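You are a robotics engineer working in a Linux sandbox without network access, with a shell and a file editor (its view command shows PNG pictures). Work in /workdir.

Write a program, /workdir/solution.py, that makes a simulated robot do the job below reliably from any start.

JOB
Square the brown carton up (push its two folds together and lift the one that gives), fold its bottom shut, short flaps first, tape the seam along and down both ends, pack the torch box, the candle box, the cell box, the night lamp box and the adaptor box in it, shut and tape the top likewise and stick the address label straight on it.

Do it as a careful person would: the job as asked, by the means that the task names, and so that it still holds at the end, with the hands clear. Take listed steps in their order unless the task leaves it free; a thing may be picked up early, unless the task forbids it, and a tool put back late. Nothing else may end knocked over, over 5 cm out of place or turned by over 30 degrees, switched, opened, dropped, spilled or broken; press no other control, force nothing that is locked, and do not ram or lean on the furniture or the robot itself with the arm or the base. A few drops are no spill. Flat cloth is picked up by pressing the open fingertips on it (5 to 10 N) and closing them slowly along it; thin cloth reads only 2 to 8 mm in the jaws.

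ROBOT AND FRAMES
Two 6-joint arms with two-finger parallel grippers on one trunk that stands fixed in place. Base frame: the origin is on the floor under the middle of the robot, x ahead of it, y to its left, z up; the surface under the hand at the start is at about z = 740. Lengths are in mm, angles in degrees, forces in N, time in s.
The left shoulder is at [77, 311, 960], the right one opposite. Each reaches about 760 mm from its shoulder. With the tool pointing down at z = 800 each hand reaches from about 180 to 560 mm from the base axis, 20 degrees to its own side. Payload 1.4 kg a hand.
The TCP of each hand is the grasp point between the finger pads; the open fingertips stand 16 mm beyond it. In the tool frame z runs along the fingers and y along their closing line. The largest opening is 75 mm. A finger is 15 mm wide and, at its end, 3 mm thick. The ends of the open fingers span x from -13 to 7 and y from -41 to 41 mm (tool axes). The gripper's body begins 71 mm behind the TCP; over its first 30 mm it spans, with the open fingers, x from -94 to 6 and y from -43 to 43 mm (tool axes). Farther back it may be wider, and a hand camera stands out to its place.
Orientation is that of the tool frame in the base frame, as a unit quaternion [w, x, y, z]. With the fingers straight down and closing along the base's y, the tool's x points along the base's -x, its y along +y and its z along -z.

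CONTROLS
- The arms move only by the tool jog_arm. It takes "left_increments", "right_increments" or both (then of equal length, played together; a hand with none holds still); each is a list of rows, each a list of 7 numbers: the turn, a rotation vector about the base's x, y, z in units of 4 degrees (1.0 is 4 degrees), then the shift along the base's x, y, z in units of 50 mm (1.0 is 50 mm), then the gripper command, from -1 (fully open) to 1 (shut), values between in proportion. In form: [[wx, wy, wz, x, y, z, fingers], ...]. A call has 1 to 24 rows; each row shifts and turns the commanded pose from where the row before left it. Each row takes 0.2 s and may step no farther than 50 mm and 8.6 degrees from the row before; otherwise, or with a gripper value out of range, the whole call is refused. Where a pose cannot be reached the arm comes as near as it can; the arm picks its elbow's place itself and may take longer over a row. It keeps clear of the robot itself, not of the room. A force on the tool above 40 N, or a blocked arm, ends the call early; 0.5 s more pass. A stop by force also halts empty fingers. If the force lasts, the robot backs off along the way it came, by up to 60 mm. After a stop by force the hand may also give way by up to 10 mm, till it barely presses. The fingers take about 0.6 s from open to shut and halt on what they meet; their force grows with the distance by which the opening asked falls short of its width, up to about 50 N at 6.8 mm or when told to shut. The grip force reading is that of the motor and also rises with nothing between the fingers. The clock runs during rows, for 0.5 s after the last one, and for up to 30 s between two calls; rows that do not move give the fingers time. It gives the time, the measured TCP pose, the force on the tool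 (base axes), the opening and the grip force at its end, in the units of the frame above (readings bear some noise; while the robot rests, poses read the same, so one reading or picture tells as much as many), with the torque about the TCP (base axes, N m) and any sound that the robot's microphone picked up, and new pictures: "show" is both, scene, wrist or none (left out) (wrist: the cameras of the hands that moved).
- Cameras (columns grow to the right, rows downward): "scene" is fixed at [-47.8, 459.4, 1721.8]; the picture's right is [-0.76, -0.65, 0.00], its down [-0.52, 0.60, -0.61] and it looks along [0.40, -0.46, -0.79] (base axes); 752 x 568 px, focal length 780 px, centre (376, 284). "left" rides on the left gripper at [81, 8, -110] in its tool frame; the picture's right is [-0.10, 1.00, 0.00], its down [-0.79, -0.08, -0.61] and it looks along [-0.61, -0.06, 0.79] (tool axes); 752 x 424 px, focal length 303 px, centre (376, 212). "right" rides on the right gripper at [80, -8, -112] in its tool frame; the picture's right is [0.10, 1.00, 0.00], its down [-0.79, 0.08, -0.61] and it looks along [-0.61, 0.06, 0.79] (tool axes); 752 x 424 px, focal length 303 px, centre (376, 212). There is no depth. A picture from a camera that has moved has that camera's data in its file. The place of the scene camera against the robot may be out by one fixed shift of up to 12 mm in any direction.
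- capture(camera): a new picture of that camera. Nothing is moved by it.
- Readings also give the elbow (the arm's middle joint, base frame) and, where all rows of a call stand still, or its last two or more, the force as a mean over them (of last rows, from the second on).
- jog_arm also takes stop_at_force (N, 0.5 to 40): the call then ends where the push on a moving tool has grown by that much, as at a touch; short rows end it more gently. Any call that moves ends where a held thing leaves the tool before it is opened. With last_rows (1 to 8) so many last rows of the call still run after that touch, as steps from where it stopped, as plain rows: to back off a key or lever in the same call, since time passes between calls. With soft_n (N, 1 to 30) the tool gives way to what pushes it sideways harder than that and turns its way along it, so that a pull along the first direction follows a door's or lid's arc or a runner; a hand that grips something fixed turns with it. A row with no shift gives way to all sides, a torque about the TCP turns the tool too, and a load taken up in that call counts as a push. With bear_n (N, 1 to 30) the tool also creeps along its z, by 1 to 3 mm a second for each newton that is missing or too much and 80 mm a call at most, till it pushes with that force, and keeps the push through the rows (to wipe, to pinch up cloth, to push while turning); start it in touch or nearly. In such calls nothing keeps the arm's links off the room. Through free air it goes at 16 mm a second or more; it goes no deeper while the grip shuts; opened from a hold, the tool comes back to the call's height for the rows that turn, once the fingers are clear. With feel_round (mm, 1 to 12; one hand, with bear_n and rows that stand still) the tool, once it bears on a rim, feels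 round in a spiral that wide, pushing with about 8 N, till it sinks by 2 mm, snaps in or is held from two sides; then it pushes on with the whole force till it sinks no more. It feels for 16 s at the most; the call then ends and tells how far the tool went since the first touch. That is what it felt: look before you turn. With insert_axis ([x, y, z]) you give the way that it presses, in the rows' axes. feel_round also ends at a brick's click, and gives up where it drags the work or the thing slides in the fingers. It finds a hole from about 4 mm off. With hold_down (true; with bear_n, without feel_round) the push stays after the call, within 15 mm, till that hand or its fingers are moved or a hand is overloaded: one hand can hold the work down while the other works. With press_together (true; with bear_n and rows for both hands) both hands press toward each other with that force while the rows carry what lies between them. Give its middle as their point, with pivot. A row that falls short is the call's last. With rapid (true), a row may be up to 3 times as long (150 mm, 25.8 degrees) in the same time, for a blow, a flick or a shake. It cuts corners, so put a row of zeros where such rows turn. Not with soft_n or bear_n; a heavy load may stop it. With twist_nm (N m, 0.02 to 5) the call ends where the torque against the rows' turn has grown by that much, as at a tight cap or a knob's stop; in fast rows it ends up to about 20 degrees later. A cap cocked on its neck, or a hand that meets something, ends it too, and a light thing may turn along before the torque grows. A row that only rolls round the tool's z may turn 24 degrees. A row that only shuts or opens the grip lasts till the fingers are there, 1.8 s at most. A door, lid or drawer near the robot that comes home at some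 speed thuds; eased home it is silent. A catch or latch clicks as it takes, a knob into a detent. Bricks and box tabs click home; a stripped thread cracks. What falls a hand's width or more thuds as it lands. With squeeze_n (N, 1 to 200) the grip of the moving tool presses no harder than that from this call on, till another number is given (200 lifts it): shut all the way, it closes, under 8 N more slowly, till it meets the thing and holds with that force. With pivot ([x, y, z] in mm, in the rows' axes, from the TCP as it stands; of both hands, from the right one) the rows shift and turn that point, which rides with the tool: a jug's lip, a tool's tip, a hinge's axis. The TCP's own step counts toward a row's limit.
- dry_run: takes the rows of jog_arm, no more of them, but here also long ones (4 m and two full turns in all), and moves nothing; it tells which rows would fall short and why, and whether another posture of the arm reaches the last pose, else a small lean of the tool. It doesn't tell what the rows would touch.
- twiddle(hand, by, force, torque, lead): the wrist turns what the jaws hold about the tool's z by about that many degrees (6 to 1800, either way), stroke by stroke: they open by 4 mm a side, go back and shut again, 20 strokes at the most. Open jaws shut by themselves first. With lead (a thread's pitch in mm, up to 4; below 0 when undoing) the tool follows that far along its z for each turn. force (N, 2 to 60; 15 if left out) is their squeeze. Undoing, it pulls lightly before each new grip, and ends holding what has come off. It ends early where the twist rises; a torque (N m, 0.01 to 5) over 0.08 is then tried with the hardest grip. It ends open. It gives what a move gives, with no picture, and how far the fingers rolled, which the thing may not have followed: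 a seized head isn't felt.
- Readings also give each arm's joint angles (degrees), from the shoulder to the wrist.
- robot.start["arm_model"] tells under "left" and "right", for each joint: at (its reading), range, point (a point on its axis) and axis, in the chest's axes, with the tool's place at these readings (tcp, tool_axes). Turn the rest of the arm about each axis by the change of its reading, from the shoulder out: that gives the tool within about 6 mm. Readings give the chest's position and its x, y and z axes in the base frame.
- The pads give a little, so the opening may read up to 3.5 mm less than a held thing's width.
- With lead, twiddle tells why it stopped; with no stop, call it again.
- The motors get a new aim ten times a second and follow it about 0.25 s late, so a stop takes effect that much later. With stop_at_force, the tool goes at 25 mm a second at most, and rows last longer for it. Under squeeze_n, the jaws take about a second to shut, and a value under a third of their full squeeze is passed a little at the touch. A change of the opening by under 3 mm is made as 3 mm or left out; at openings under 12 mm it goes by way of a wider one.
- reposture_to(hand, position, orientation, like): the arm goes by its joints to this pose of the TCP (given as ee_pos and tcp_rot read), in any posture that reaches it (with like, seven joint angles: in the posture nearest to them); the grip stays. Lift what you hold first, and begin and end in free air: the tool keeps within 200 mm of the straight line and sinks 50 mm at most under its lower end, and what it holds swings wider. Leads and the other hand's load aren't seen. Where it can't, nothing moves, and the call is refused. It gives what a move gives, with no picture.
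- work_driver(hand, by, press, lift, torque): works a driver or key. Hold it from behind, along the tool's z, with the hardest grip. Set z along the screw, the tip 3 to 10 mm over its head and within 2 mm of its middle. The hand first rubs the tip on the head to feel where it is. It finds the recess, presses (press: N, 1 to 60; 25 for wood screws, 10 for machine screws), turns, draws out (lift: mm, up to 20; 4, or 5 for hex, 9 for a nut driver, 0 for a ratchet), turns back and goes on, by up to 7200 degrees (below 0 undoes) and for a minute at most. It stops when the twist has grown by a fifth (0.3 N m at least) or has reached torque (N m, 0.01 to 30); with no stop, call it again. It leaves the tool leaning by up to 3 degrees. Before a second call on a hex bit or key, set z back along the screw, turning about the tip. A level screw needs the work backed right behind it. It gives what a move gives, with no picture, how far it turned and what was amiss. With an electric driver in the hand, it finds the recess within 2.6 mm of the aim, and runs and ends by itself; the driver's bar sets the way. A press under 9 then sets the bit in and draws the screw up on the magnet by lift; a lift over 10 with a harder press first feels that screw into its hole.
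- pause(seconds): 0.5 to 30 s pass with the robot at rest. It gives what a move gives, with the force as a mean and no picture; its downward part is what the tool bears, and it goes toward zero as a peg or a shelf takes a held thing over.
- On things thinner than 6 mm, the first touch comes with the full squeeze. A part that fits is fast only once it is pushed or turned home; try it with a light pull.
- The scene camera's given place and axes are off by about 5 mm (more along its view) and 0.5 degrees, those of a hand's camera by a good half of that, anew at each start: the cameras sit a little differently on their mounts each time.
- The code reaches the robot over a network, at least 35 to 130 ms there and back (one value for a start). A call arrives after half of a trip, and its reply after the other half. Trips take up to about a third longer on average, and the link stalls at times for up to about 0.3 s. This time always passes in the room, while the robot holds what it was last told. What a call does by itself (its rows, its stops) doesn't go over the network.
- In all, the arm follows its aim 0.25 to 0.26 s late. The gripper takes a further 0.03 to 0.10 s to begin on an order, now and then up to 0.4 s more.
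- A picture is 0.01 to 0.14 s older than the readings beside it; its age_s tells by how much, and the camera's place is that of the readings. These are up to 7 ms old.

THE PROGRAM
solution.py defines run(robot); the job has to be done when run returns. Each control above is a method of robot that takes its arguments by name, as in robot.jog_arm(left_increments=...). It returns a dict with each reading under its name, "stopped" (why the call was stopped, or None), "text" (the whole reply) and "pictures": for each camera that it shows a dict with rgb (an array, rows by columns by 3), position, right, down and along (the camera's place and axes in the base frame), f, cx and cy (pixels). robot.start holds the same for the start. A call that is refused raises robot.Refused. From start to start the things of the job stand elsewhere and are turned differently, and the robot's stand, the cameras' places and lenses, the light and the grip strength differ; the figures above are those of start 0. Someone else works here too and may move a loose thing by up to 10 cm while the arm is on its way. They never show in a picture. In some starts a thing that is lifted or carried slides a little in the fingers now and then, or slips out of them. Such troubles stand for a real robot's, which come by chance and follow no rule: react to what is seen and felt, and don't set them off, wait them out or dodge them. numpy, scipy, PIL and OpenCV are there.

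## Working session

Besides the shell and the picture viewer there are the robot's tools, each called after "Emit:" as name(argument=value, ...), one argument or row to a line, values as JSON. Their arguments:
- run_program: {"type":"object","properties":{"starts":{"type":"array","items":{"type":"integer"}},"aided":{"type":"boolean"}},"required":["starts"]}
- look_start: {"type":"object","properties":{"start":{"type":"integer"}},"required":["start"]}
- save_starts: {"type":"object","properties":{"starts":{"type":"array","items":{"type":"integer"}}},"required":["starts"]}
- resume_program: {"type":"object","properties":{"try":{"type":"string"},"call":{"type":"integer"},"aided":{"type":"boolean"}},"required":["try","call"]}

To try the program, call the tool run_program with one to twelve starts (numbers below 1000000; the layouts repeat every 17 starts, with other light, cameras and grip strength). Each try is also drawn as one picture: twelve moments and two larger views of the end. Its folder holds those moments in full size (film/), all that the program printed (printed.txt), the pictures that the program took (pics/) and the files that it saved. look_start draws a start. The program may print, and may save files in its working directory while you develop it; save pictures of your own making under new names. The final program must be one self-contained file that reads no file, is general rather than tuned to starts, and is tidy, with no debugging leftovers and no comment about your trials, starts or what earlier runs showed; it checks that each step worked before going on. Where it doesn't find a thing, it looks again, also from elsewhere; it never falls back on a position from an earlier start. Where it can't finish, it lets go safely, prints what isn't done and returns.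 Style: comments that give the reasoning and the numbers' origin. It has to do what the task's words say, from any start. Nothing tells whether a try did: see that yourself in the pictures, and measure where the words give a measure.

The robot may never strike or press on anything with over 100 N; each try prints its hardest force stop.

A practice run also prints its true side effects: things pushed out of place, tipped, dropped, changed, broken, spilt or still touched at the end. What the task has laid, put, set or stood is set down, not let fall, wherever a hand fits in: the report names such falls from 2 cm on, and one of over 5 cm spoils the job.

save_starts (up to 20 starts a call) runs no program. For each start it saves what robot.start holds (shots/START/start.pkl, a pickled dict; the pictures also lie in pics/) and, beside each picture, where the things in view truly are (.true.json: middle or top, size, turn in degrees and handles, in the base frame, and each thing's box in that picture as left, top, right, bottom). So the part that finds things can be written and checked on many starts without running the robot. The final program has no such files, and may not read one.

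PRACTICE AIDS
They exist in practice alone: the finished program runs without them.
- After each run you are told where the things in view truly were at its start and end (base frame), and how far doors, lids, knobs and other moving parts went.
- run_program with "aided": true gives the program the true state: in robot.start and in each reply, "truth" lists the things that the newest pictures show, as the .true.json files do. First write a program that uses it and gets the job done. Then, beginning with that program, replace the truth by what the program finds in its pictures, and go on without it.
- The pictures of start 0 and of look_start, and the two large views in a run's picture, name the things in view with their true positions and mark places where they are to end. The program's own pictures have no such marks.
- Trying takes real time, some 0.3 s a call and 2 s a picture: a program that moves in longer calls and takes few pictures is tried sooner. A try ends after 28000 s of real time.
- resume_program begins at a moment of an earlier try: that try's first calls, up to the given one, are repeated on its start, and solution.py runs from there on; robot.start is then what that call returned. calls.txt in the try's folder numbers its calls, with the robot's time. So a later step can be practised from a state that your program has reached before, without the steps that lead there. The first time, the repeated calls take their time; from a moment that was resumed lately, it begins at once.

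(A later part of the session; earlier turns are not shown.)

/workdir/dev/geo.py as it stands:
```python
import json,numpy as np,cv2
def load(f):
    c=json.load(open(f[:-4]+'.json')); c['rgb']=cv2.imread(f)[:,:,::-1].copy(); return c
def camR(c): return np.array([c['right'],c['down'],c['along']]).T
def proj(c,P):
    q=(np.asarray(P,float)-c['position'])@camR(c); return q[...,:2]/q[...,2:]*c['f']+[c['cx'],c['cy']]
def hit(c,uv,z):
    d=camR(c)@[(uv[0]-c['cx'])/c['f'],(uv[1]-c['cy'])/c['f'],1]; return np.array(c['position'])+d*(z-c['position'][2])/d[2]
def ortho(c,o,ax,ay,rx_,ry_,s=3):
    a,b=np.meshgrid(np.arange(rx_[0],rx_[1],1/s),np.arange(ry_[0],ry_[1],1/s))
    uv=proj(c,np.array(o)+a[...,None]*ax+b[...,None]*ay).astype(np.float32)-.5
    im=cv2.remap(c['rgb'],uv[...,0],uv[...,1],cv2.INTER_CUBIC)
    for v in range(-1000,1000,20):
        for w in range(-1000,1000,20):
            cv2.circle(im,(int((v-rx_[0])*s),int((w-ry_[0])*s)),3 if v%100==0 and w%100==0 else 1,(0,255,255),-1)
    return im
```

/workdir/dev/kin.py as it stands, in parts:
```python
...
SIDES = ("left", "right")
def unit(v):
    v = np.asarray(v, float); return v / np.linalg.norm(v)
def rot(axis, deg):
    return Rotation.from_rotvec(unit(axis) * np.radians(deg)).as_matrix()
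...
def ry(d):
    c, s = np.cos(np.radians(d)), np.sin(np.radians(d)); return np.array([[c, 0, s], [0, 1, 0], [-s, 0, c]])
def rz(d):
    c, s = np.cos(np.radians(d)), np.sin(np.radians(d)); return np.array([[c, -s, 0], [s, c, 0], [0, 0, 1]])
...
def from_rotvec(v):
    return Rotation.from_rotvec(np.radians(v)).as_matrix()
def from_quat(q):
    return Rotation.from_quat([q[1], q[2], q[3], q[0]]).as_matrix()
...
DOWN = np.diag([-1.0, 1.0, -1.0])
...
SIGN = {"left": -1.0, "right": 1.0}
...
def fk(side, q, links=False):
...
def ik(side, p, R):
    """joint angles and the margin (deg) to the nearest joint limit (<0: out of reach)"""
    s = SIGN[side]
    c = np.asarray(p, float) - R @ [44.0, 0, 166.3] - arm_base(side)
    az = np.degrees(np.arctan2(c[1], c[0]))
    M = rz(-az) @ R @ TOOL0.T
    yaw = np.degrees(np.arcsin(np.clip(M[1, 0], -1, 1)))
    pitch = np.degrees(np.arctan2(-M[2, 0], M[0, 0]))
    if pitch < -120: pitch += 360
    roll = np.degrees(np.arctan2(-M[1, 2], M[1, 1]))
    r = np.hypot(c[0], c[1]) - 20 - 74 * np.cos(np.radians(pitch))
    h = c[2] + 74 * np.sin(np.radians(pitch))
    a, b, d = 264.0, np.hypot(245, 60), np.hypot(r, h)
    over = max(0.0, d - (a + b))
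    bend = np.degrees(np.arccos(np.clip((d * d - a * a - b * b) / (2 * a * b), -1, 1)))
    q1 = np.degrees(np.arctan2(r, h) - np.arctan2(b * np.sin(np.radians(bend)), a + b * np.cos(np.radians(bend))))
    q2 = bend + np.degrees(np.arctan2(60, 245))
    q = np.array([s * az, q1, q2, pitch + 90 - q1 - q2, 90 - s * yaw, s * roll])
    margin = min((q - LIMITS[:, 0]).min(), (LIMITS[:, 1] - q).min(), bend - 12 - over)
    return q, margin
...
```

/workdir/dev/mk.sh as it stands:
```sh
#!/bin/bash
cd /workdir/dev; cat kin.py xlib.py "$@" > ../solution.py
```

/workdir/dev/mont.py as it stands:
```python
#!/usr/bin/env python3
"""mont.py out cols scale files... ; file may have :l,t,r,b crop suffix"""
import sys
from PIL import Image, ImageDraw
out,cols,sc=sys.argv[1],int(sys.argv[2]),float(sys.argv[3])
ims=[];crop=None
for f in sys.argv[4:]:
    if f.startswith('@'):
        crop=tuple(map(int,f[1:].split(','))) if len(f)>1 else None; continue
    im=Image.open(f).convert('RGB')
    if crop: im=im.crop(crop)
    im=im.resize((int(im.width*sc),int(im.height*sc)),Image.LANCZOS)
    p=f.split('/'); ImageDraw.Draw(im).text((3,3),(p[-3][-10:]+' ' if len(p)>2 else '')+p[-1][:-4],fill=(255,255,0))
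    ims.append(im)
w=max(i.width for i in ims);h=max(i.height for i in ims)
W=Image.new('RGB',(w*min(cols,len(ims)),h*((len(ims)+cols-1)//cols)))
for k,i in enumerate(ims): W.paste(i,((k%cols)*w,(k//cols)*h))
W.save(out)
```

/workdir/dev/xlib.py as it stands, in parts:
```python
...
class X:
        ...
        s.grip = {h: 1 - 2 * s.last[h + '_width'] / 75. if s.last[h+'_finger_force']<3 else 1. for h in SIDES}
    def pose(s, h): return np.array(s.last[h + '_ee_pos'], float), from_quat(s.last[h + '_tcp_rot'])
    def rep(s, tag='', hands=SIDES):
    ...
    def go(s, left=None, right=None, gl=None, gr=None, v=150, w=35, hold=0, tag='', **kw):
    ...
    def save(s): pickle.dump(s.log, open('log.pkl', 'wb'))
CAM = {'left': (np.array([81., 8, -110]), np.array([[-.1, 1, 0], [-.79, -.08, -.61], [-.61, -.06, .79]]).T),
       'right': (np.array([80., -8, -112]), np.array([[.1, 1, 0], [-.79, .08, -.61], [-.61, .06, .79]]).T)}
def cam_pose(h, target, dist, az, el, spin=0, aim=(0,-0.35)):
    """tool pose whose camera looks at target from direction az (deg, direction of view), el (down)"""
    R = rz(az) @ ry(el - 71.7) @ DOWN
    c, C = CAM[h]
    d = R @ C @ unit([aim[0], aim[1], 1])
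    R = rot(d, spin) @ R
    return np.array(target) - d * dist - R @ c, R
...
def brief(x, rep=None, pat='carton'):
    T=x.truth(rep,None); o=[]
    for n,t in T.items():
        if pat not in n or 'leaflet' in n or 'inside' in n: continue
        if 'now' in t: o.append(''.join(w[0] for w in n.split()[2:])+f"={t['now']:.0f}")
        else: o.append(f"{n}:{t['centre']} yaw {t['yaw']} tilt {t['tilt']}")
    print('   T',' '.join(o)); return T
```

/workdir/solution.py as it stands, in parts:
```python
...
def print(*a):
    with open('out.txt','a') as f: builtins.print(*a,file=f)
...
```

```bash
cd /workdir/runs/004_start6; cut -c1-170 out.txt | head -32; cd pics; /workdir/dev/mont.py /tmp/a.png 2 1 002_left.png 002_right.png 006_scene.png 009_right.png
```

```text
   T brown carton:[321.0, -77.0, 742.0] yaw -100.0 tilt 0
3.6  l p [344.2  57.1 855.6] err [0.3 4.3 1.1] [ 0.5 -0.3 -0.1] F [-2.5, 1.7, 0.1] w 0.0 43.0 
3.6  r p [ 268.5 -368.6  856. ] err [-1.6 -3.1  2.1] [-0.5  0.1 -0.6] F [-1.2, -1.3, 1.3] w 60.1 0.1 
6.1  l p [347.4  53.3 757. ] err [3.5 0.5 5.5] [ 0.2 -0.8 -0. ] F [-0.1, 1.8, 3.7] w 0.0 43.4 
6.1  r p [ 269.1 -368.1  756.5] err [-1.  -2.6  3.6] [-0.5  0.1 -0.2] F [0.1, 0.5, 3.5] w 60.1 0.1 
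7.4 -270 l p [347.4  53.3 757.1] err [3.5 0.5 5.6] [ 0.2 -0.8 -0. ] F [-0.5, 1.0, 1.3] w 0.0 42.9 
7.4 -270 r p [ 272.5 -364.6  756.2] err [ -0.2 -13.8   2.3] [-2.9  0.9 -0.2] F [-0.7, -6.7, 5.8] w 60.1 0.4 
   T brown carton:[321.0, -77.0, 742.0] yaw -100.0 tilt 0 lw=2 rw=2 ltf=0 rtf=-0 lbf=0 rbf=-0 bw=178 ftf=0
8.6 -255 l p [347.4  53.2 757.1] err [3.5 0.4 5.6] [ 0.2 -0.8 -0. ] F [-0.1, 0.8, 2.3] w 0.0 42.5 
8.6 -255 r p [ 278.1 -352.8  756.5] err [  2.8 -16.8   2.6] [-4.1  0.1 -0.2] F [-1.1, -6.0, 6.8] w 60.1 0.1 
   T brown carton:[321.0, -77.0, 742.0] yaw -100.0 tilt 0 rw=2 lw=2 rtf=-0 ltf=0 bw=178 rbf=-0 lbf=0 btf=0
9.9 -240 l p [347.3  53.2 757.1] err [3.4 0.4 5.6] [ 0.1 -0.8 -0. ] F [-0.2, 0.3, 2.1] w 0.0 42.8 
9.9 -240 r p [ 278.9 -326.6  755.9] err [ 1.  -5.4  2. ] [-1.2  0.1  0. ] F [-0.6, -2.4, 0.9] w 60.1 0.0 
   T brown carton:[328.0, -60.0, 742.0] yaw -102.0 tilt 0 lw=2 rw=2 rtf=-0 lbf=0 bw=178 ltf=0 rbf=-0 btf=0
10.9 -230 l p [347.4  53.2 757.1] err [3.5 0.4 5.6] [ 0.2 -0.8 -0. ] F [0.0, 1.2, 1.6] w 0.0 43.3 
10.9 -230 r p [ 280.1 -321.2  755.8] err [ 0.4 -9.8  1.9] [-2.   0.1 -0.3] F [1.1, -4.5, 4.0] w 60.1 0.1 
   T brown carton:[330.0, -55.0, 742.0] yaw -102.0 tilt 0 lw=2 rw=2 lbf=0 rtf=-0 ltf=0 bw=178 rbf=-0 fbf=0
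12.0 5 l p [347.3  53.2 757.1] err [3.4 0.4 5.6] [ 0.1 -0.8 -0. ] F [0.7, 2.5, 2.6] w 0.0 43.2 
12.0 5 r p [ 272.7 -320.2  764.8] err [-5.7 -1.5 -1.1] [-0.8  1.3 -0.1] F [-1.1, 1.0, -0.3] w 60.1 0.0 
   T brown carton:[329.0, -55.0, 742.0] yaw -102.0 tilt 0 lw=2 rw=2 lbf=0 rtf=-0 ltf=0 bw=178 rbf=-0 fbf=0
13.0 10 l p [347.3  53.2 757.1] err [3.4 0.4 5.6] [ 0.1 -0.8 -0. ] F [0.6, -0.1, 2.7] w 0.0 42.7 
13.0 10 r p [ 274.  -318.8  775.6] err [-4.6 -1.6 -2.2] [-0.6  0.9  0.1] F [-0.4, -0.3, -1.9] w 60.1 0.0 
   T brown carton:[329.0, -55.0, 742.0] yaw -102.0 tilt 0 lw=2 rw=2 lbf=0 ltf=0 rtf=-0 bw=178 rbf=-0 fbf=0
14.3 20 l p [347.3  53.2 757.1] err [3.4 0.4 5.6] [ 0.1 -0.8 -0. ] F [-0.8, 0.1, 2.8] w 0.0 42.8 
14.3 20 r p [ 275.5 -312.9  797.1] err [-4.2 -1.8 -4. ] [-0.5  0.7 -0.1] F [0.3, -1.3, -2.5] w 60.1 0.1 
   T brown carton:[329.0, -55.0, 742.0] yaw -102.0 tilt 0 lw=2 rw=2 lbf=0 ltf=0 bw=178 rtf=-0 rbf=-0 fbf=0
15.8 35 l p [347.3  53.2 757.1] err [3.4 0.4 5.6] [ 0.1 -0.8 -0. ] F [-0.1, 2.3, 2.7] w 0.0 43.6 
15.8 35 r p [ 280.2 -297.5  830. ] err [-2.4 -2.8 -3. ] [-0.5  0.7  0. ] F [0.5, -1.6, -1.4] w 60.1 0.3 
   T brown carton:[329.0, -55.0, 742.0] yaw -102.0 tilt 0 lw=2 rw=2 lbf=0 ltf=0 bw=178 rtf=-0 rbf=-0 fbf=0
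17.2 50 l p [347.3  53.2 757.1] err [3.4 0.4 5.6] [ 0.1 -0.8 -0. ] F [0.5, 1.8, 1.9] w 0.0 43.0 
17.2 50 r p [ 285.2 -273.4  856.1] err [-1.6 -2.7 -3.5] [-0.4  0.6 -0. ] F [0.8, -1.2, -2.7] w 60.1 0.1 
   T brown carton:[329.0, -55.0, 742.0] yaw -102.0 tilt 0 lw=2 lbf=0 rw=2 ltf=0 bw=178 fbf=0 rtf=-0 rbf=-0
```

View /tmp/a.png

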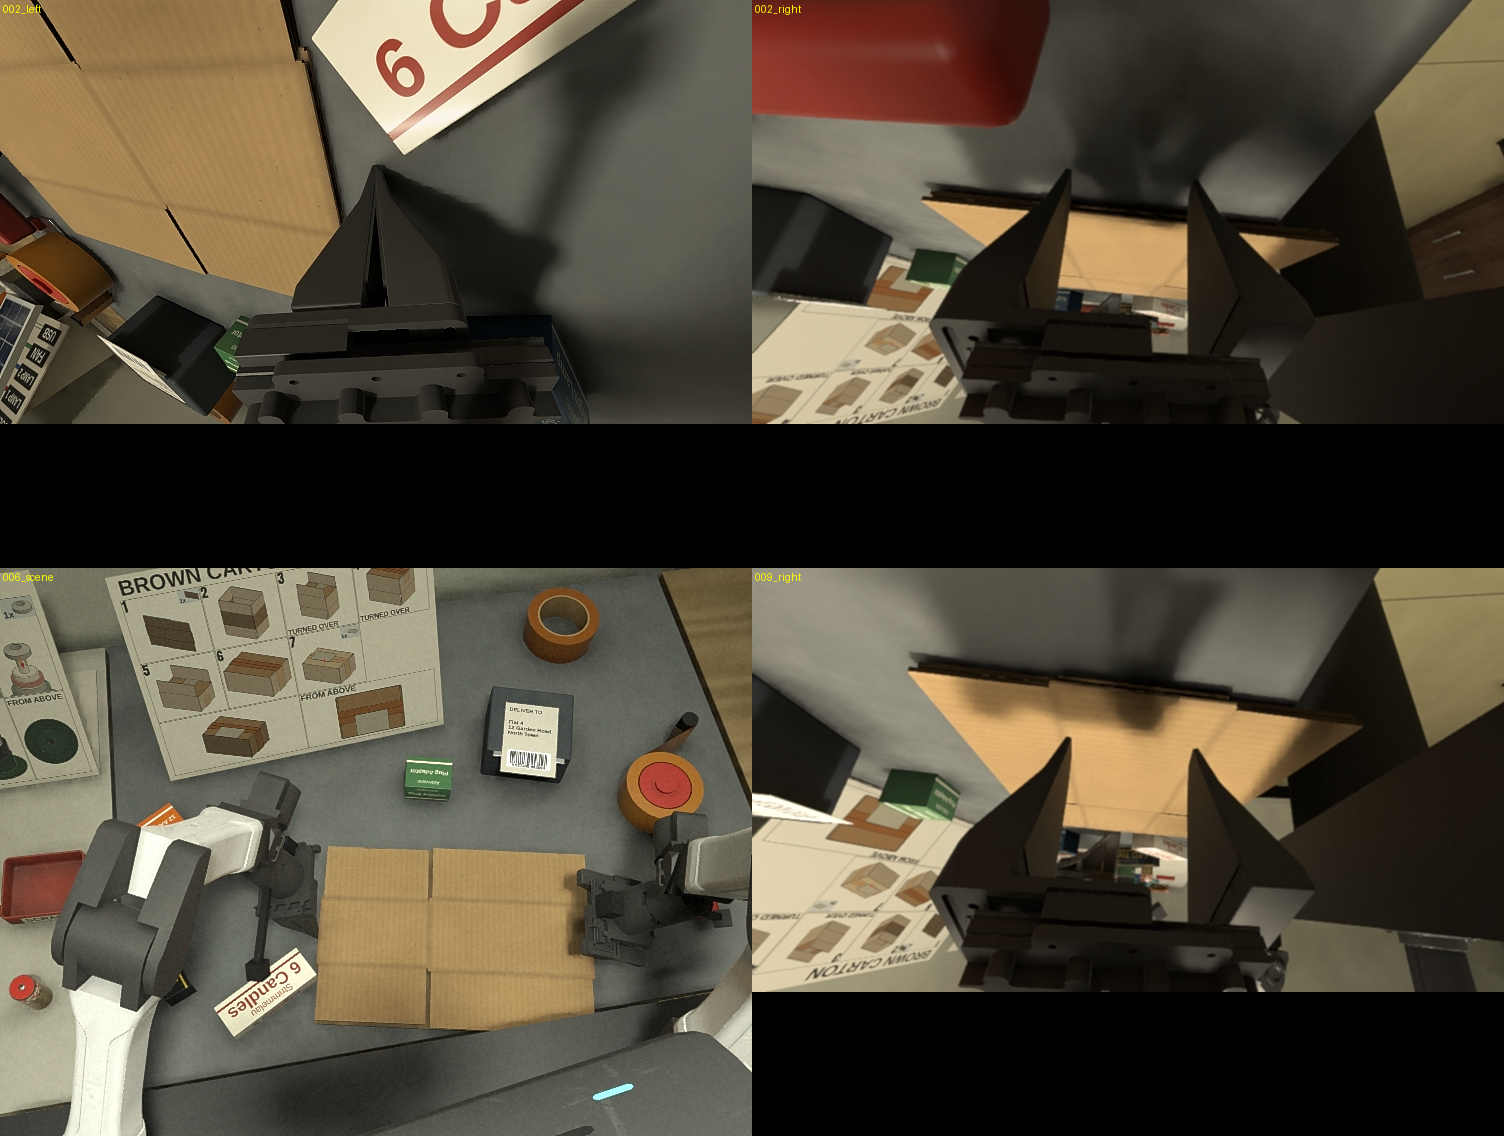

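```bash
cd /workdir/dev; sed -i 's/bend - 12 - over)/bend - 8 - over)/' kin.py; cat >> xlib.py <<'EOF'
def jpath(x,h,P,n=None):
    q0=ik(h,*x.cmd[h])[0]; q1=ik(h,*P)[0]; n=n or max(1,int(np.abs(q1-q0).max()/12)+1)
    return [fk(h,q0+(q1-q0)*(k+1)/n) for k in range(n)]
EOF
cat > e4.py <<'EOF'
def run(robot):
    x = X(robot)
    T=brief(x); c=np.array(T['brown carton']['centre']); c[2]=745; A=rz(T['brown carton']['yaw']+90)
    mid=c+A@[0,-75,0]
    rng=np.random.default_rng(1)
    park={h:(np.array([200,-SIGN[h]*520,1020]),rz(-SIGN[h]*50)@ry(-15)@DOWN) for h in SIDES}
    x.go(left=jpath(x,'left',park['left'],5),right=jpath(x,'right',park['right'],5),v=200,show='scene')
    for h in SIDES:
        n=0
        while n<16:
            az=rng.uniform(-100,100); P=cam_pose(h,mid+[*rng.uniform(-40,40,2),0],rng.uniform(300,430),az,rng.uniform(55,100),rng.uniform(-30,30),aim=(0,-.3))
            q,m=ik(h,*P)
            if m<8 or P[0][2]<900 or P[0][0]<260 or (P[0]+P[1]@CAM[h][0])[0]<220: continue
            x.go(**{h:jpath(x,h,P)},v=230,w=42,hold=1,show='wrist',tag='v'+h); n+=1
        x.go(**{h:jpath(x,h,park[h])},v=230,w=42)
    x.save()
EOF
./mk.sh e4.py
```

```text
(no output)
```

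Emit:
run_program(
  starts=[6,9,5],
  aided=true,
)

```text
start 6: the program ran to its end; ended at 127 s after 44 calls; force stops 0; side effects: none; picture: runs/005_start6/film.png
truly, at the start (base frame, mm): brown carton middle [321.0, -77.0, 742.0], turned -100.0 degrees; torch box middle [348.0, 267.0, 759.0], turned 23.0 degrees; brown carton inside top [277.0, -70.0, 818.0], turned -100.0 degrees; candle box middle [276.0, 131.0, 755.0], turned 118.0 degrees; cell box middle [535.0, 255.0, 752.0], turned 121.0 degrees; night lamp box middle [479.0, 121.0, 760.0], turned 17.0 degrees; adaptor box middle [550.0, -137.0, 760.0], turned 76.0 degrees; address label middle [560.0, -283.0, 815.0], turned -107.0 degrees; leaking battery middle [325.0, 430.0, 771.0], turned -90.0 degrees; lantern hood middle [405.0, 580.0, 874.0], turned -90.0 degrees; lantern globe middle [405.0, 580.0, 834.0], turned -90.0 degrees; reflector middle [405.0, 580.0, 820.0], turned -90.0 degrees; lamp unit middle [405.0, 580.0, 821.0], turned -90.0 degrees; screw collar middle [405.0, 580.0, 797.0], turned -90.0 degrees; lantern base middle [405.0, 580.0, 766.0], turned -90.0 degrees; scrap tray middle [475.0, 415.0, 755.0], turned -93.0 degrees
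truly, at the end (base frame, mm): torch box middle [348.0, 267.0, 759.0], turned 23.0 degrees; brown carton inside top [277.0, -70.0, 818.0], turned -100.0 degrees; candle box middle [276.0, 131.0, 755.0], turned 118.0 degrees; cell box middle [535.0, 255.0, 752.0], turned 121.0 degrees; night lamp box middle [479.0, 121.0, 760.0], turned 17.0 degrees; adaptor box middle [550.0, -137.0, 760.0], turned 76.0 degrees; address label middle [560.0, -283.0, 815.0], turned -107.0 degrees; leaking battery middle [325.0, 430.0, 771.0], turned -90.0 degrees; red tape gun middle [429.0, -466.0, 769.0], turned -6.0 degrees; scrap tray middle [475.0, 415.0, 755.0], turned -93.0 degrees; brown carton back bottom flap middle [208.0, -210.0, 751.0], turned to 0.0 degrees (shut 90.0, open 0.0); brown carton back wall middle [296.0, -225.0, 751.0], turned to 178.0 degrees (shut 90.0, open 0.0); brown carton back top flap middle [383.0, -240.0, 751.0], turned to 0.0 degrees (shut 90.0, open 0.0)
truly, parts that move: brown carton left wall turns from 90 (shut) to 0 (open) degrees: 2 at the start, 2 to 2 on the way, 2 at the end; brown carton left bottom flap turns from 90 (shut) to 0 (open) degrees: 0 at the start, 0 to 0 on the way, 0 at the end; brown carton front bottom flap turns from 90 (shut) to 0 (open) degrees: 0 at the start, 0 to 0 on the way, 0 at the end; brown carton left top flap turns from 90 (shut) to 0 (open) degrees: 0 at the start, 0 to 0 on the way, 0 at the end; brown carton front top flap turns from 90 (shut) to 0 (open) degrees: 0 at the start, 0 to 0 on the way, 0 at the end; brown carton back wall turns from 90 (shut) to 0 (open) degrees: 178 at the start, 178 to 178 on the way, 178 at the end; brown carton back bottom flap turns from 90 (shut) to 0 (open) degrees: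 0 at the start, 0 to 0 on the way, 0 at the end; brown carton back top flap turns from 90 (shut) to 0 (open) degrees: 0 at the start, 0 to 0 on the way, 0 at the end

start 9: the program ran to its end; ended at 116 s after 39 calls; force stops 0; side effects: none; picture: runs/005_start9/film.png
truly, at the start (base frame, mm): brown carton middle [360.0, -115.0, 742.0], turned -90.0 degrees; torch box middle [267.0, 222.0, 759.0], turned -105.0 degrees; brown carton inside top [315.0, -115.0, 818.0], turned -90.0 degrees; candle box middle [271.0, 74.0, 755.0], turned 72.0 degrees; cell box middle [409.0, 175.0, 752.0], turned -121.0 degrees; night lamp box middle [531.0, 195.0, 760.0], turned 128.0 degrees; adaptor box middle [480.0, 59.0, 760.0], turned -140.0 degrees; address label middle [580.0, -360.0, 815.0], turned -90.0 degrees; lantern hood middle [405.0, 530.0, 874.0], turned -90.0 degrees; lantern globe middle [405.0, 530.0, 834.0], turned -90.0 degrees; brown carton back wall middle [360.0, -265.0, 751.0], turned to 178.0 degrees (shut 90.0, open 0.0); leaking battery middle [325.0, 380.0, 771.0], turned -90.0 degrees; reflector middle [405.0, 530.0, 820.0], turned -90.0 degrees; lamp unit middle [405.0, 530.0, 821.0], turned -90.0 degrees; brown carton back bottom flap middle [271.0, -265.0, 751.0], turned to 0.0 degrees (shut 90.0, open 0.0); screw collar middle [405.0, 530.0, 797.0], turned -90.0 degrees
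truly, at the end (base frame, mm): torch box middle [267.0, 222.0, 759.0], turned -105.0 degrees; brown carton inside top [315.0, -115.0, 818.0], turned -90.0 degrees; candle box middle [271.0, 74.0, 755.0], turned 72.0 degrees; cell box middle [409.0, 175.0, 752.0], turned -121.0 degrees; night lamp box middle [531.0, 195.0, 760.0], turned 128.0 degrees; adaptor box middle [480.0, 59.0, 760.0], turned -140.0 degrees; address label middle [580.0, -360.0, 815.0], turned -90.0 degrees; lantern globe middle [405.0, 530.0, 834.0], turned -90.0 degrees; reflector middle [405.0, 530.0, 820.0], turned -90.0 degrees; lamp unit middle [405.0, 530.0, 821.0], turned -90.0 degrees; screw collar middle [405.0, 530.0, 797.0], turned -90.0 degrees; leaking battery middle [325.0, 380.0, 771.0], turned -90.0 degrees; red tape gun middle [389.0, -501.0, 769.0], turned 2.0 degrees; lantern base middle [405.0, 530.0, 766.0], turned -90.0 degrees; brown carton back bottom flap middle [271.0, -265.0, 751.0], turned to 0.0 degrees (shut 90.0, open 0.0); brown carton right wall middle [360.0, -300.0, 744.0], turned to 2.0 degrees (shut 90.0, open 0.0)
truly, parts that move: brown carton back wall turns from 90 (shut) to 0 (open) degrees: 178 at the start, 178 to 178 on the way, 178 at the end; brown carton back bottom flap turns from 90 (shut) to 0 (open) degrees: 0 at the start, 0 to 0 on the way, 0 at the end; brown carton left wall turns from 90 (shut) to 0 (open) degrees: 2 at the start, 2 to 2 on the way, 2 at the end; brown carton left bottom flap turns from 90 (shut) to 0 (open) degrees: 0 at the start, 0 to 0 on the way, 0 at the end; brown carton front bottom flap turns from 90 (shut) to 0 (open) degrees: 0 at the start, 0 to 0 on the way, 0 at the end; brown carton left top flap turns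 from 90 (shut) to 0 (open) degrees: 0 at the start, 0 to 0 on the way, 0 at the end; brown carton front top flap turns from 90 (shut) to 0 (open) degrees: 0 at the start, 0 to 0 on the way, 0 at the end; brown carton back top flap turns from 90 (shut) to 0 (open) degrees: 0 at the start, 0 to 0 on the way, 0 at the end

start 5: the program ran to its end; ended at 111 s after 38 calls; force stops 0; side effects: none; picture: runs/005_start5/film.png
truly, at the start (base frame, mm): brown carton middle [410.0, 35.0, 742.0], turned -90.0 degrees; torch box middle [402.0, 399.0, 759.0], turned -8.0 degrees; brown carton inside top [365.0, 35.0, 818.0], turned -90.0 degrees; candle box middle [284.0, 288.0, 755.0], turned 93.0 degrees; cell box middle [648.0, 256.0, 752.0], turned -21.0 degrees; night lamp box middle [490.0, 240.0, 760.0], turned -4.0 degrees; adaptor box middle [606.0, 55.0, 760.0], turned -100.0 degrees; address label middle [630.0, -210.0, 815.0], turned -90.0 degrees; brown carton back bottom flap middle [321.0, -115.0, 751.0], turned to 0.0 degrees (shut 90.0, open 0.0); brown carton front bottom flap middle [321.0, 35.0, 742.0], turned to 0.0 degrees (shut 90.0, open 0.0); brown carton left bottom flap middle [325.0, 70.0, 748.0], turned to 0.0 degrees (shut 90.0, open 0.0); brown carton back wall middle [410.0, -115.0, 751.0], turned to 178.0 degrees (shut 90.0, open 0.0); brown carton left wall middle [410.0, 70.0, 748.0], turned to 2.0 degrees (shut 90.0, open 0.0); brown carton back top flap middle [499.0, -115.0, 751.0], turned to 0.0 degrees (shut 90.0, open 0.0); brown carton front top flap middle [499.0, 35.0, 742.0], turned to 0.0 degrees (shut 90.0, open 0.0); brown carton left top flap middle [495.0, 70.0, 748.0], turned to 0.0 degrees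 (shut 90.0, open 0.0)
truly, at the end (base frame, mm): torch box middle [402.0, 399.0, 759.0], turned -8.0 degrees; brown carton inside top [365.0, 35.0, 818.0], turned -90.0 degrees; candle box middle [284.0, 288.0, 755.0], turned 93.0 degrees; cell box middle [648.0, 256.0, 752.0], turned -21.0 degrees; night lamp box middle [490.0, 240.0, 760.0], turned -4.0 degrees; adaptor box middle [606.0, 55.0, 760.0], turned -100.0 degrees; address label middle [630.0, -210.0, 815.0], turned -90.0 degrees; leaking battery middle [375.0, 530.0, 771.0], turned -90.0 degrees; lantern hood middle [455.0, 680.0, 874.0], turned -90.0 degrees; lantern globe middle [455.0, 680.0, 834.0], turned -90.0 degrees; reflector middle [455.0, 680.0, 820.0], turned -90.0 degrees; lamp unit middle [455.0, 680.0, 821.0], turned -90.0 degrees; screw collar middle [455.0, 680.0, 797.0], turned -90.0 degrees; red tape gun middle [439.0, -351.0, 769.0], turned 2.0 degrees; lantern base middle [455.0, 680.0, 766.0], turned -90.0 degrees; scrap tray middle [525.0, 515.0, 755.0], turned -93.0 degrees
truly, parts that move: brown carton back bottom flap turns from 90 (shut) to 0 (open) degrees: 0 at the start, 0 to 0 on the way, 0 at the end; brown carton front bottom flap turns from 90 (shut) to 0 (open) degrees: 0 at the start, 0 to 0 on the way, 0 at the end; brown carton left bottom flap turns from 90 (shut) to 0 (open) degrees: 0 at the start, 0 to 0 on the way, 0 at the end; brown carton back wall turns from 90 (shut) to 0 (open) degrees: 178 at the start, 178 to 178 on the way, 178 at the end; brown carton left wall turns from 90 (shut) to 0 (open) degrees: 2 at the start, 2 to 2 on the way, 2 at the end; brown carton back top flap turns from 90 (shut) to 0 (open) degrees: 0 at the start, 0 to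 0 on the way, 0 at the end; brown carton front top flap turns from 90 (shut) to 0 (open) degrees: 0 at the start, 0 to 0 on the way, 0 at the end; brown carton left top flap turns from 90 (shut) to 0 (open) degrees: 0 at the start, 0 to 0 on the way, 0 at the end
```

```bash
cd /workdir
ls -l --time-style=full-iso runs/005*/{solution.py,log.pkl,film.png} | cut -c30-; grep -h -c '>>' runs/005*/out.txt; grep -h '>>' runs/005*/out.txt | head -5; cd runs/005_start6/pics; /workdir/dev/mont.py /tmp/a.png 3 0.7 $(ls *_left.png | sed -n '2,4p') $(ls *_right.png | sed -n '2,4p') $(ls ../../005_start9/pics/*_right.png | sed -n '2,4p')
```

```text
098 1970-01-01 00:00:00.000000000 +0000 runs/005_start5/film.png
525 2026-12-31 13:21:18.272726147 +0000 runs/005_start5/log.pkl
662 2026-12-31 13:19:51.850469463 +0000 runs/005_start5/solution.py
075 1970-01-01 00:00:00.000000000 +0000 runs/005_start6/film.png
160 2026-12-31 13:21:26.856848587 +0000 runs/005_start6/log.pkl
662 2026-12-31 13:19:53.372863922 +0000 runs/005_start6/solution.py
463 1970-01-01 00:00:00.000000000 +0000 runs/005_start9/film.png
839 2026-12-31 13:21:20.065849089 +0000 runs/005_start9/log.pkl
662 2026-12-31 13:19:52.220617877 +0000 runs/005_start9/solution.py
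0
0
0
```

View /tmp/a.png

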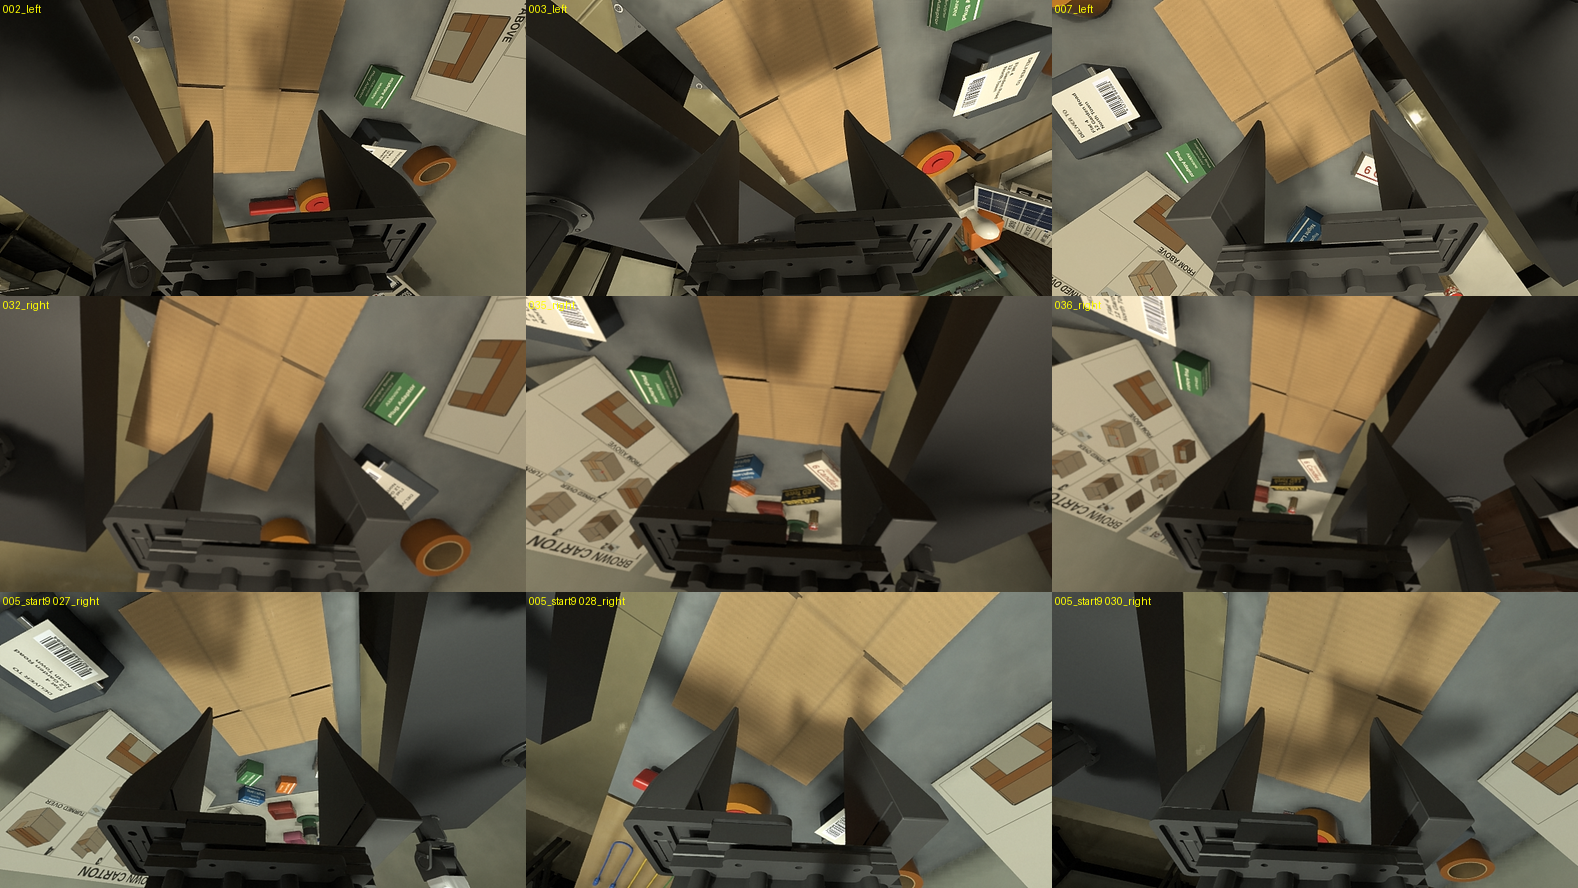

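```bash
cd /workdir/dev; cat > cal1.py <<'EOF'
import sys,glob,pickle,json
from geo import *; from kin import *
from scipy.optimize import least_squares
from scipy.ndimage import map_coordinates
from scipy.sparse import lil_matrix
np.set_printoptions(precision=2,suppress=True,linewidth=170)
run=sys.argv[1]
L=[l for l in pickle.load(open(run+'/log.pkl','rb'))]
s=int(run.split('start')[1])
t=json.load(open(f'../shots/{s%17}/pics/000_scene.true.json'))['things'][0]
c0=np.array([*t['centre'][:2],740.]);A=rz(t['yaw']+90)
views=[]
for f in sorted(glob.glob(run+'/pics/*t.png')):
    if '/000_' in f: continue
    c=load(f);h='left' if 'left' in f else 'right'
    l=min(L,key=lambda l:np.linalg.norm(np.array(l[h+'_ee_pos'])+from_quat(l[h+'_tcp_rot'])@[81,-8*SIGN[h],-111]-c['position']))
    c.update(h=h,l=l,file=f,R=Rotation.from_matrix(camR(c)).as_matrix(),p=np.array(c['position']));views.append(c)
mask=np.ones((424,752),np.uint8)
cv2.fillPoly(mask,[np.array([(300,150),(320,165),(320,300),(435,300),(435,150),(465,140),(640,315),(560,424),(190,424),(125,320)])],0)
def segs():
    o=[]
    for sg in(1,-1):
        o+=[((sg*122,104,7.5),(sg*122,-34,11),(sg,0)),((sg*126,-46,12),(sg*126,-254,13),(sg,0))]
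        o+=[((sg*55,106,7.5),(sg*118,106,7.5),(0,1)),((sg*58,-257,13),(sg*122,-257,13),(0,-1))]
    o+=[((-44,110,7.5),(44,110,7.5),(0,1)),((-46,-260,13),(46,-260,13),(0,-1))]
    P=[];N=[]
    for a,b,n in o:
        k=int(np.linalg.norm(np.subtract(a,b))/6)
        P+=list(np.linspace(a,b,k));N+=[[*n,0]]*k
    return c0+np.array(P)@A.T,np.array(N)@A.T
P,N=segs()
def pr(c,x,P):
    q=(P-c['p']-x[3:])@(from_rotvec(x[:3])@c['R']); return q[:,:2]/np.maximum(q[:,2:],1)*c['f']+[c['cx']-.5,c['cy']-.5]
for c in views:
    im=c['rgb'].astype(np.float32); g=cv2.GaussianBlur((im[...,0]-im[...,2])/(im.sum(2)+200),(0,0),.8)
    x=np.zeros(6)
    for rng in(35,25,15,8,5,3):
        uv=pr(c,x,P);tt=pr(c,x,P+np.cross(N,[0,0,1]))-uv;n=tt[:,::-1]*[1,-1];n/=np.linalg.norm(n,axis=1)[:,None]
        n*=np.sign(((pr(c,x,P+N)-uv)*n).sum(1))[:,None]
        ts=np.arange(-rng,rng+.01,.25);S=uv[:,None]+ts[None,:,None]*n[:,None]
        v=lambda S:map_coordinates(g,[S[...,1],S[...,0]],order=1,mode='nearest')
        d=(v(S-n[:,None])-v(S+n[:,None]))*map_coordinates(mask,[S[...,1],S[...,0]],order=0)*(v(S-3*n[:,None])>.09)
        k=d.argmax(1);ok=d.max(1)>.025;E=S[np.arange(len(k)),k]
        r=least_squares(lambda x:np.r_[((pr(c,x,P[ok])-E[ok])*n[ok]).sum(1),x[:3]/3*rng/8,x[3:]/6*rng/8],x,loss='cauchy',f_scale=rng/5);x=r.x
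    c.update(x=x,EP=P[ok],E=E[ok],En=n[ok])
sift=cv2.SIFT_create(contrastThreshold=.015,enable_precise_upscale=True)
for c in views:
    k,d=sift.detectAndCompute(cv2.cvtColor(c['rgb'],cv2.COLOR_RGB2GRAY),mask);c['k']=np.array([[(p.pt[0]+.5-c['cx'])/c['f'],(p.pt[1]+.5-c['cy'])/c['f'],1] for p in k]);c['d']=d
def epi(a,xa,b,xb,ka,kb):
    ra=ka@(from_rotvec(xa[:3])@a['R']).T;rb=kb@(from_rotvec(xb[:3])@b['R']).T;t=unit(a['p']+xa[3:]-b['p']-xb[3:])
    na=np.cross(t,ra);nb=np.cross(t,rb)
    return 303*(na*rb).sum(1)/np.sqrt((na**2).sum(1)+(nb**2).sum(1))
pairs=[]
for i,a in enumerate(views):
    for j,b in enumerate(views[:i]):
        m=np.array([(p.queryIdx,p.trainIdx) for p,q in cv2.BFMatcher().knnMatch(a['d'],b['d'],k=2) if p.distance<.72*q.distance])
        if len(m)<8: continue
        ka,kb=a['k'][m[:,0]],b['k'][m[:,1]];ok=abs(epi(a,a['x'],b,b['x'],ka,kb))<6
        if ok.sum()>8: pairs.append((i,j,ka[ok][::2],kb[ok][::2]))
def res(X):
    X=X.reshape(-1,6)
    return [((pr(c,x,c['EP'])-c['E'])*c['En']).sum(1)*.5 for c,x in zip(views,X)]+[epi(views[i],X[i],views[j],X[j],a,b) for i,j,a,b in pairs]
X=np.concatenate([c['x'] for c in views]);rr=res(X);S=lil_matrix((sum(map(len,rr)),len(X)));o=0
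for r,ids in zip(rr,[(i,) for i in range(len(views))]+[p[:2] for p in pairs]):
    for i in ids:S[o:o+len(r),6*i:6*i+6]=1
    o+=len(r)
r=least_squares(lambda X:np.concatenate(res(X)),X,jac_sparsity=S,loss='soft_l1',f_scale=.4,x_scale='jac',max_nfev=25)
print(len(pairs),np.median(abs(r.fun)))
out=[]
for c,x in zip(views,r.x.reshape(-1,6)):
    h=c['h'];l=c['l'];out.append(dict(h=h,x=x,R=c['R'],p=c['p'],l=l,n=len(c['E']),file=c['file']))
pickle.dump(out,open(run+'/cal.pkl','wb'))
EOF
export OMP_NUM_THREADS=1; time (python3 cal1.py ../runs/005_start6 & python3 cal1.py ../runs/005_start9; python3 cal1.py ../runs/005_start5; wait)
cat > cal2.py <<'EOF'
import sys,pickle
from kin import *
np.set_printoptions(precision=1,suppress=True,linewidth=170)
for o in pickle.load(open(sys.argv[1]+'/cal.pkl','rb')):
    h=o['h'];l=o['l'];x=o['x'];p=np.array(l[h+'_ee_pos']);R=from_quat(l[h+'_tcp_rot']);D=from_rotvec(x[:3])
    pt=o['p']+x[3:]+D@(p-o['p'])
    print(h[0],o['n'],'q',ik(h,p,R)[0].round(),'dq',ik(h,pt,D@R)[0]-ik(h,p,R)[0],'rot(tool)',R.T@x[:3],'dtcp',pt-p)
EOF
python3 cal2.py ../runs/005_start9
```

```text
136 0.15721762928876262
256 0.1842043660251551
196 0.17711663544690856
l 114 q [ 60.  34.  62.  68.  91. -58.] dq [ 0.4  1.1  0.4 -1.4  1.7  1.2] rot(tool) [-0.7  1.4 -0.8] dtcp [ 2.6 -2.7 -9. ]
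l 77 q [ 66.  45.  49.  72. 101. -20.] dq [-0.5 -0.2  2.9 -3.1  1.2  0.3] rot(tool) [-1.3  0.1 -0.8] dtcp [  7.2   0.7 -10.1]
l 114 q [ 46.  45.  49.  74.  76. -17.] dq [ 0.6  1.9 -1.1 -0.6  1.8  1.1] rot(tool) [-1.5  0.8 -0.6] dtcp [  3.5  -4.2 -10.4]
l 103 q [ 60.  40.  49.  79.  92. -42.] dq [ 0.4  1.   1.1 -1.9  1.8  1.3] rot(tool) [-1.2  1.2 -0.9] dtcp [  3.2  -2.9 -10.8]
l 91 q [ 50.  55.  38.  78.  83. 106.] dq [-0.6 -1.5  5.7 -4.1  0.9  0.2] rot(tool) [ 0.3 -1.  -0.8] dtcp [  6.    6.  -13.6]
l 73 q [ 64.  47.  51.  67.  93. -18.] dq [-0.1  1.2  0.2 -1.3  1.5  0.6] rot(tool) [-1.4  0.6 -0.7] dtcp [ 5.6 -1.  -9.8]
l 83 q [ 55.  35.  65.  63.  88. -42.] dq [ 0.3  0.7  1.4 -2.1  1.6  1. ] rot(tool) [-1.2  1.  -0.7] dtcp [  2.8  -1.4 -10.5]
l 78 q [ 60.  54.  35.  76.  85. -34.] dq [ 0.2  0.3  1.8 -2.   1.8  0.9] rot(tool) [-1.5  1.  -0.7] dtcp [ 3.6 -0.6 -9.3]
l 76 q [ 58.  49.  52.  67.  84. -13.] dq [-0.   1.6 -0.7 -0.7  1.3  0.4] rot(tool) [-1.2  0.5 -0.4] dtcp [ 5.2 -1.2 -9.9]
l 82 q [54. 45. 60. 61. 93. 71.] dq [ 0.1  1.3 -0.7  0.   1.5  1. ] rot(tool) [-1.  -1.2 -0.9] dtcp [ 4.  -0.2 -7.5]
l 78 q [ 64.  44.  49.  70.  94. -24.] dq [-0.2 -0.3  3.3 -3.4  1.2  0.6] rot(tool) [-1.3  0.2 -0.9] dtcp [  5.5   0.2 -11.1]
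l 80 q [ 57.  40.  67.  60.  86. -12.] dq [-0.2  2.2 -1.5 -0.2  1.2  0.1] rot(tool) [-1.1  0.7 -0.3] dtcp [ 6.8 -1.9 -9.4]
l 75 q [ 60.  40.  65.  60.  93. -30.] dq [-0.1  1.   0.8 -1.7  1.4  0.8] rot(tool) [-1.1  0.8 -0.9] dtcp [  4.5   0.  -10.4]
l 123 q [45. 39. 57. 72. 77.  5.] dq [ 0.7  2.9 -3.1  0.9  1.9  1.3] rot(tool) [-1.8  0.6 -0.8] dtcp [ 4.5 -5.6 -8.7]
l 123 q [49. 39. 53. 75. 82.  0.] dq [ 0.3  2.7 -2.6  0.5  1.7  1.2] rot(tool) [-1.7  0.6 -1. ] dtcp [ 6.1 -4.1 -8.9]
l 108 q [59. 47. 52. 68. 94.  0.] dq [ 0.1  2.4 -2.3  0.3  1.6  0.9] rot(tool) [-1.5  0.4 -0.8] dtcp [ 5.5 -3.4 -8.2]
r 102 q [ -1.  -8. 112.  69.  78. -66.] dq [ 0.4  4.1 -3.1  1.9  0.5  2.2] rot(tool) [-2.4  1.6  2.4] dtcp [ 4.8  1.  -2.3]
r 89 q [ 5. 18. 99. 68. 84. 63.] dq [-0.3  1.5 -1.4  1.6  1.1  1.4] rot(tool) [ 2.  -0.2  1.8] dtcp [ 0.8 -4.2 -2.5]
r 78 q [ 23.  10. 106.  66.  85.  98.] dq [ 0.5  2.6 -2.   2.2  1.9  2.8] rot(tool) [ 2.5 -2.4  2.4] dtcp [ 2.2 -2.4 -6.8]
r 89 q [  9.   6. 105.  67.  76.  82.] dq [ 0.9  1.2 -0.1  0.7  2.   2.8] rot(tool) [ 2.2 -1.7  2.3] dtcp [-1.2 -0.7 -8. ]
r 91 q [ 1. 23. 95. 66. 76. 58.] dq [ 0.   2.1 -2.2  2.2  1.1  1.5] rot(tool) [2.3 0.2 1.9] dtcp [ 1.4 -2.2 -3.6]
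r 114 q [ 26.   6. 103.  70.  98. -23.] dq [-0.5  4.6 -4.6  3.2  0.9  1.9] rot(tool) [-0.4  3.3  1.9] dtcp [ 7.8 -0.2 -0.5]
r 72 q [ 29.   6. 101.  71.  93. -49.] dq [-1.2  2.9 -2.5  1.9  0.1  0.3] rot(tool) [-1.8  1.7  1.4] dtcp [ 4.9 -4.3 -2.9]
r 101 q [ 24.   2. 118.  48.  99.  76.] dq [-1.2  1.7 -0.9  1.5  0.4  0.1] rot(tool) [2.5 0.  0.9] dtcp [ 1.  -7.7 -5.2]
r 73 q [ 10.   5. 111.  57.  84. -81.] dq [ 0.   3.8 -3.4  2.6  0.1  1.7] rot(tool) [-2.9  0.6  2. ] dtcp [ 3.2  0.4 -4.5]
r 116 q [ 2.  8. 98. 79. 77. 46.] dq [-0.2  2.6 -2.3  2.   0.9  1.1] rot(tool) [2.2 0.9 1.8] dtcp [ 3.5 -2.7 -2. ]
r 87 q [-8. 26. 89. 74. 69. 63.] dq [ 1.  -0.1  0.4  0.3  1.4  2.5] rot(tool) [ 1.5 -1.1  1.7] dtcp [-2.9  3.4 -2.8]
r 108 q [ 23.  10.  89.  78.  93. -27.] dq [ 0.8  4.3 -4.1  2.9  1.6  3.3] rot(tool) [0.1 3.4 2.4] dtcp [ 4.6  3.9 -2.7]
r 112 q [19.  5. 94. 78. 89. 46.] dq [-1.1  2.8 -2.5  2.5  0.6  0.3] rot(tool) [2.5 1.4 1.5] dtcp [ 4.3 -6.1 -2.1]
r 80 q [  9.   8.  88.  79.  78. 106.] dq [ 3.7 -0.8  2.4 -0.5  3.9  5.6] rot(tool) [ 0.5 -3.9  2.1] dtcp [ -9.    8.6 -11.6]
r 70 q [ 34.  15. 106.  63. 106. -74.] dq [-0.1  2.5 -1.7  1.4  1.3  1.6] rot(tool) [-1.6  1.9  1.1] dtcp [ 2.1 -2.7 -3.3]
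r 96 q [ 12.   3. 107.  65.  87.  71.] dq [-0.6  2.1 -1.4  1.8  0.9  0.7] rot(tool) [ 2.7 -0.1  1.4] dtcp [ 0.9 -5.2 -4.9]
real	0m42.678s
user	1m16.623s
sys	0m1.456s
```

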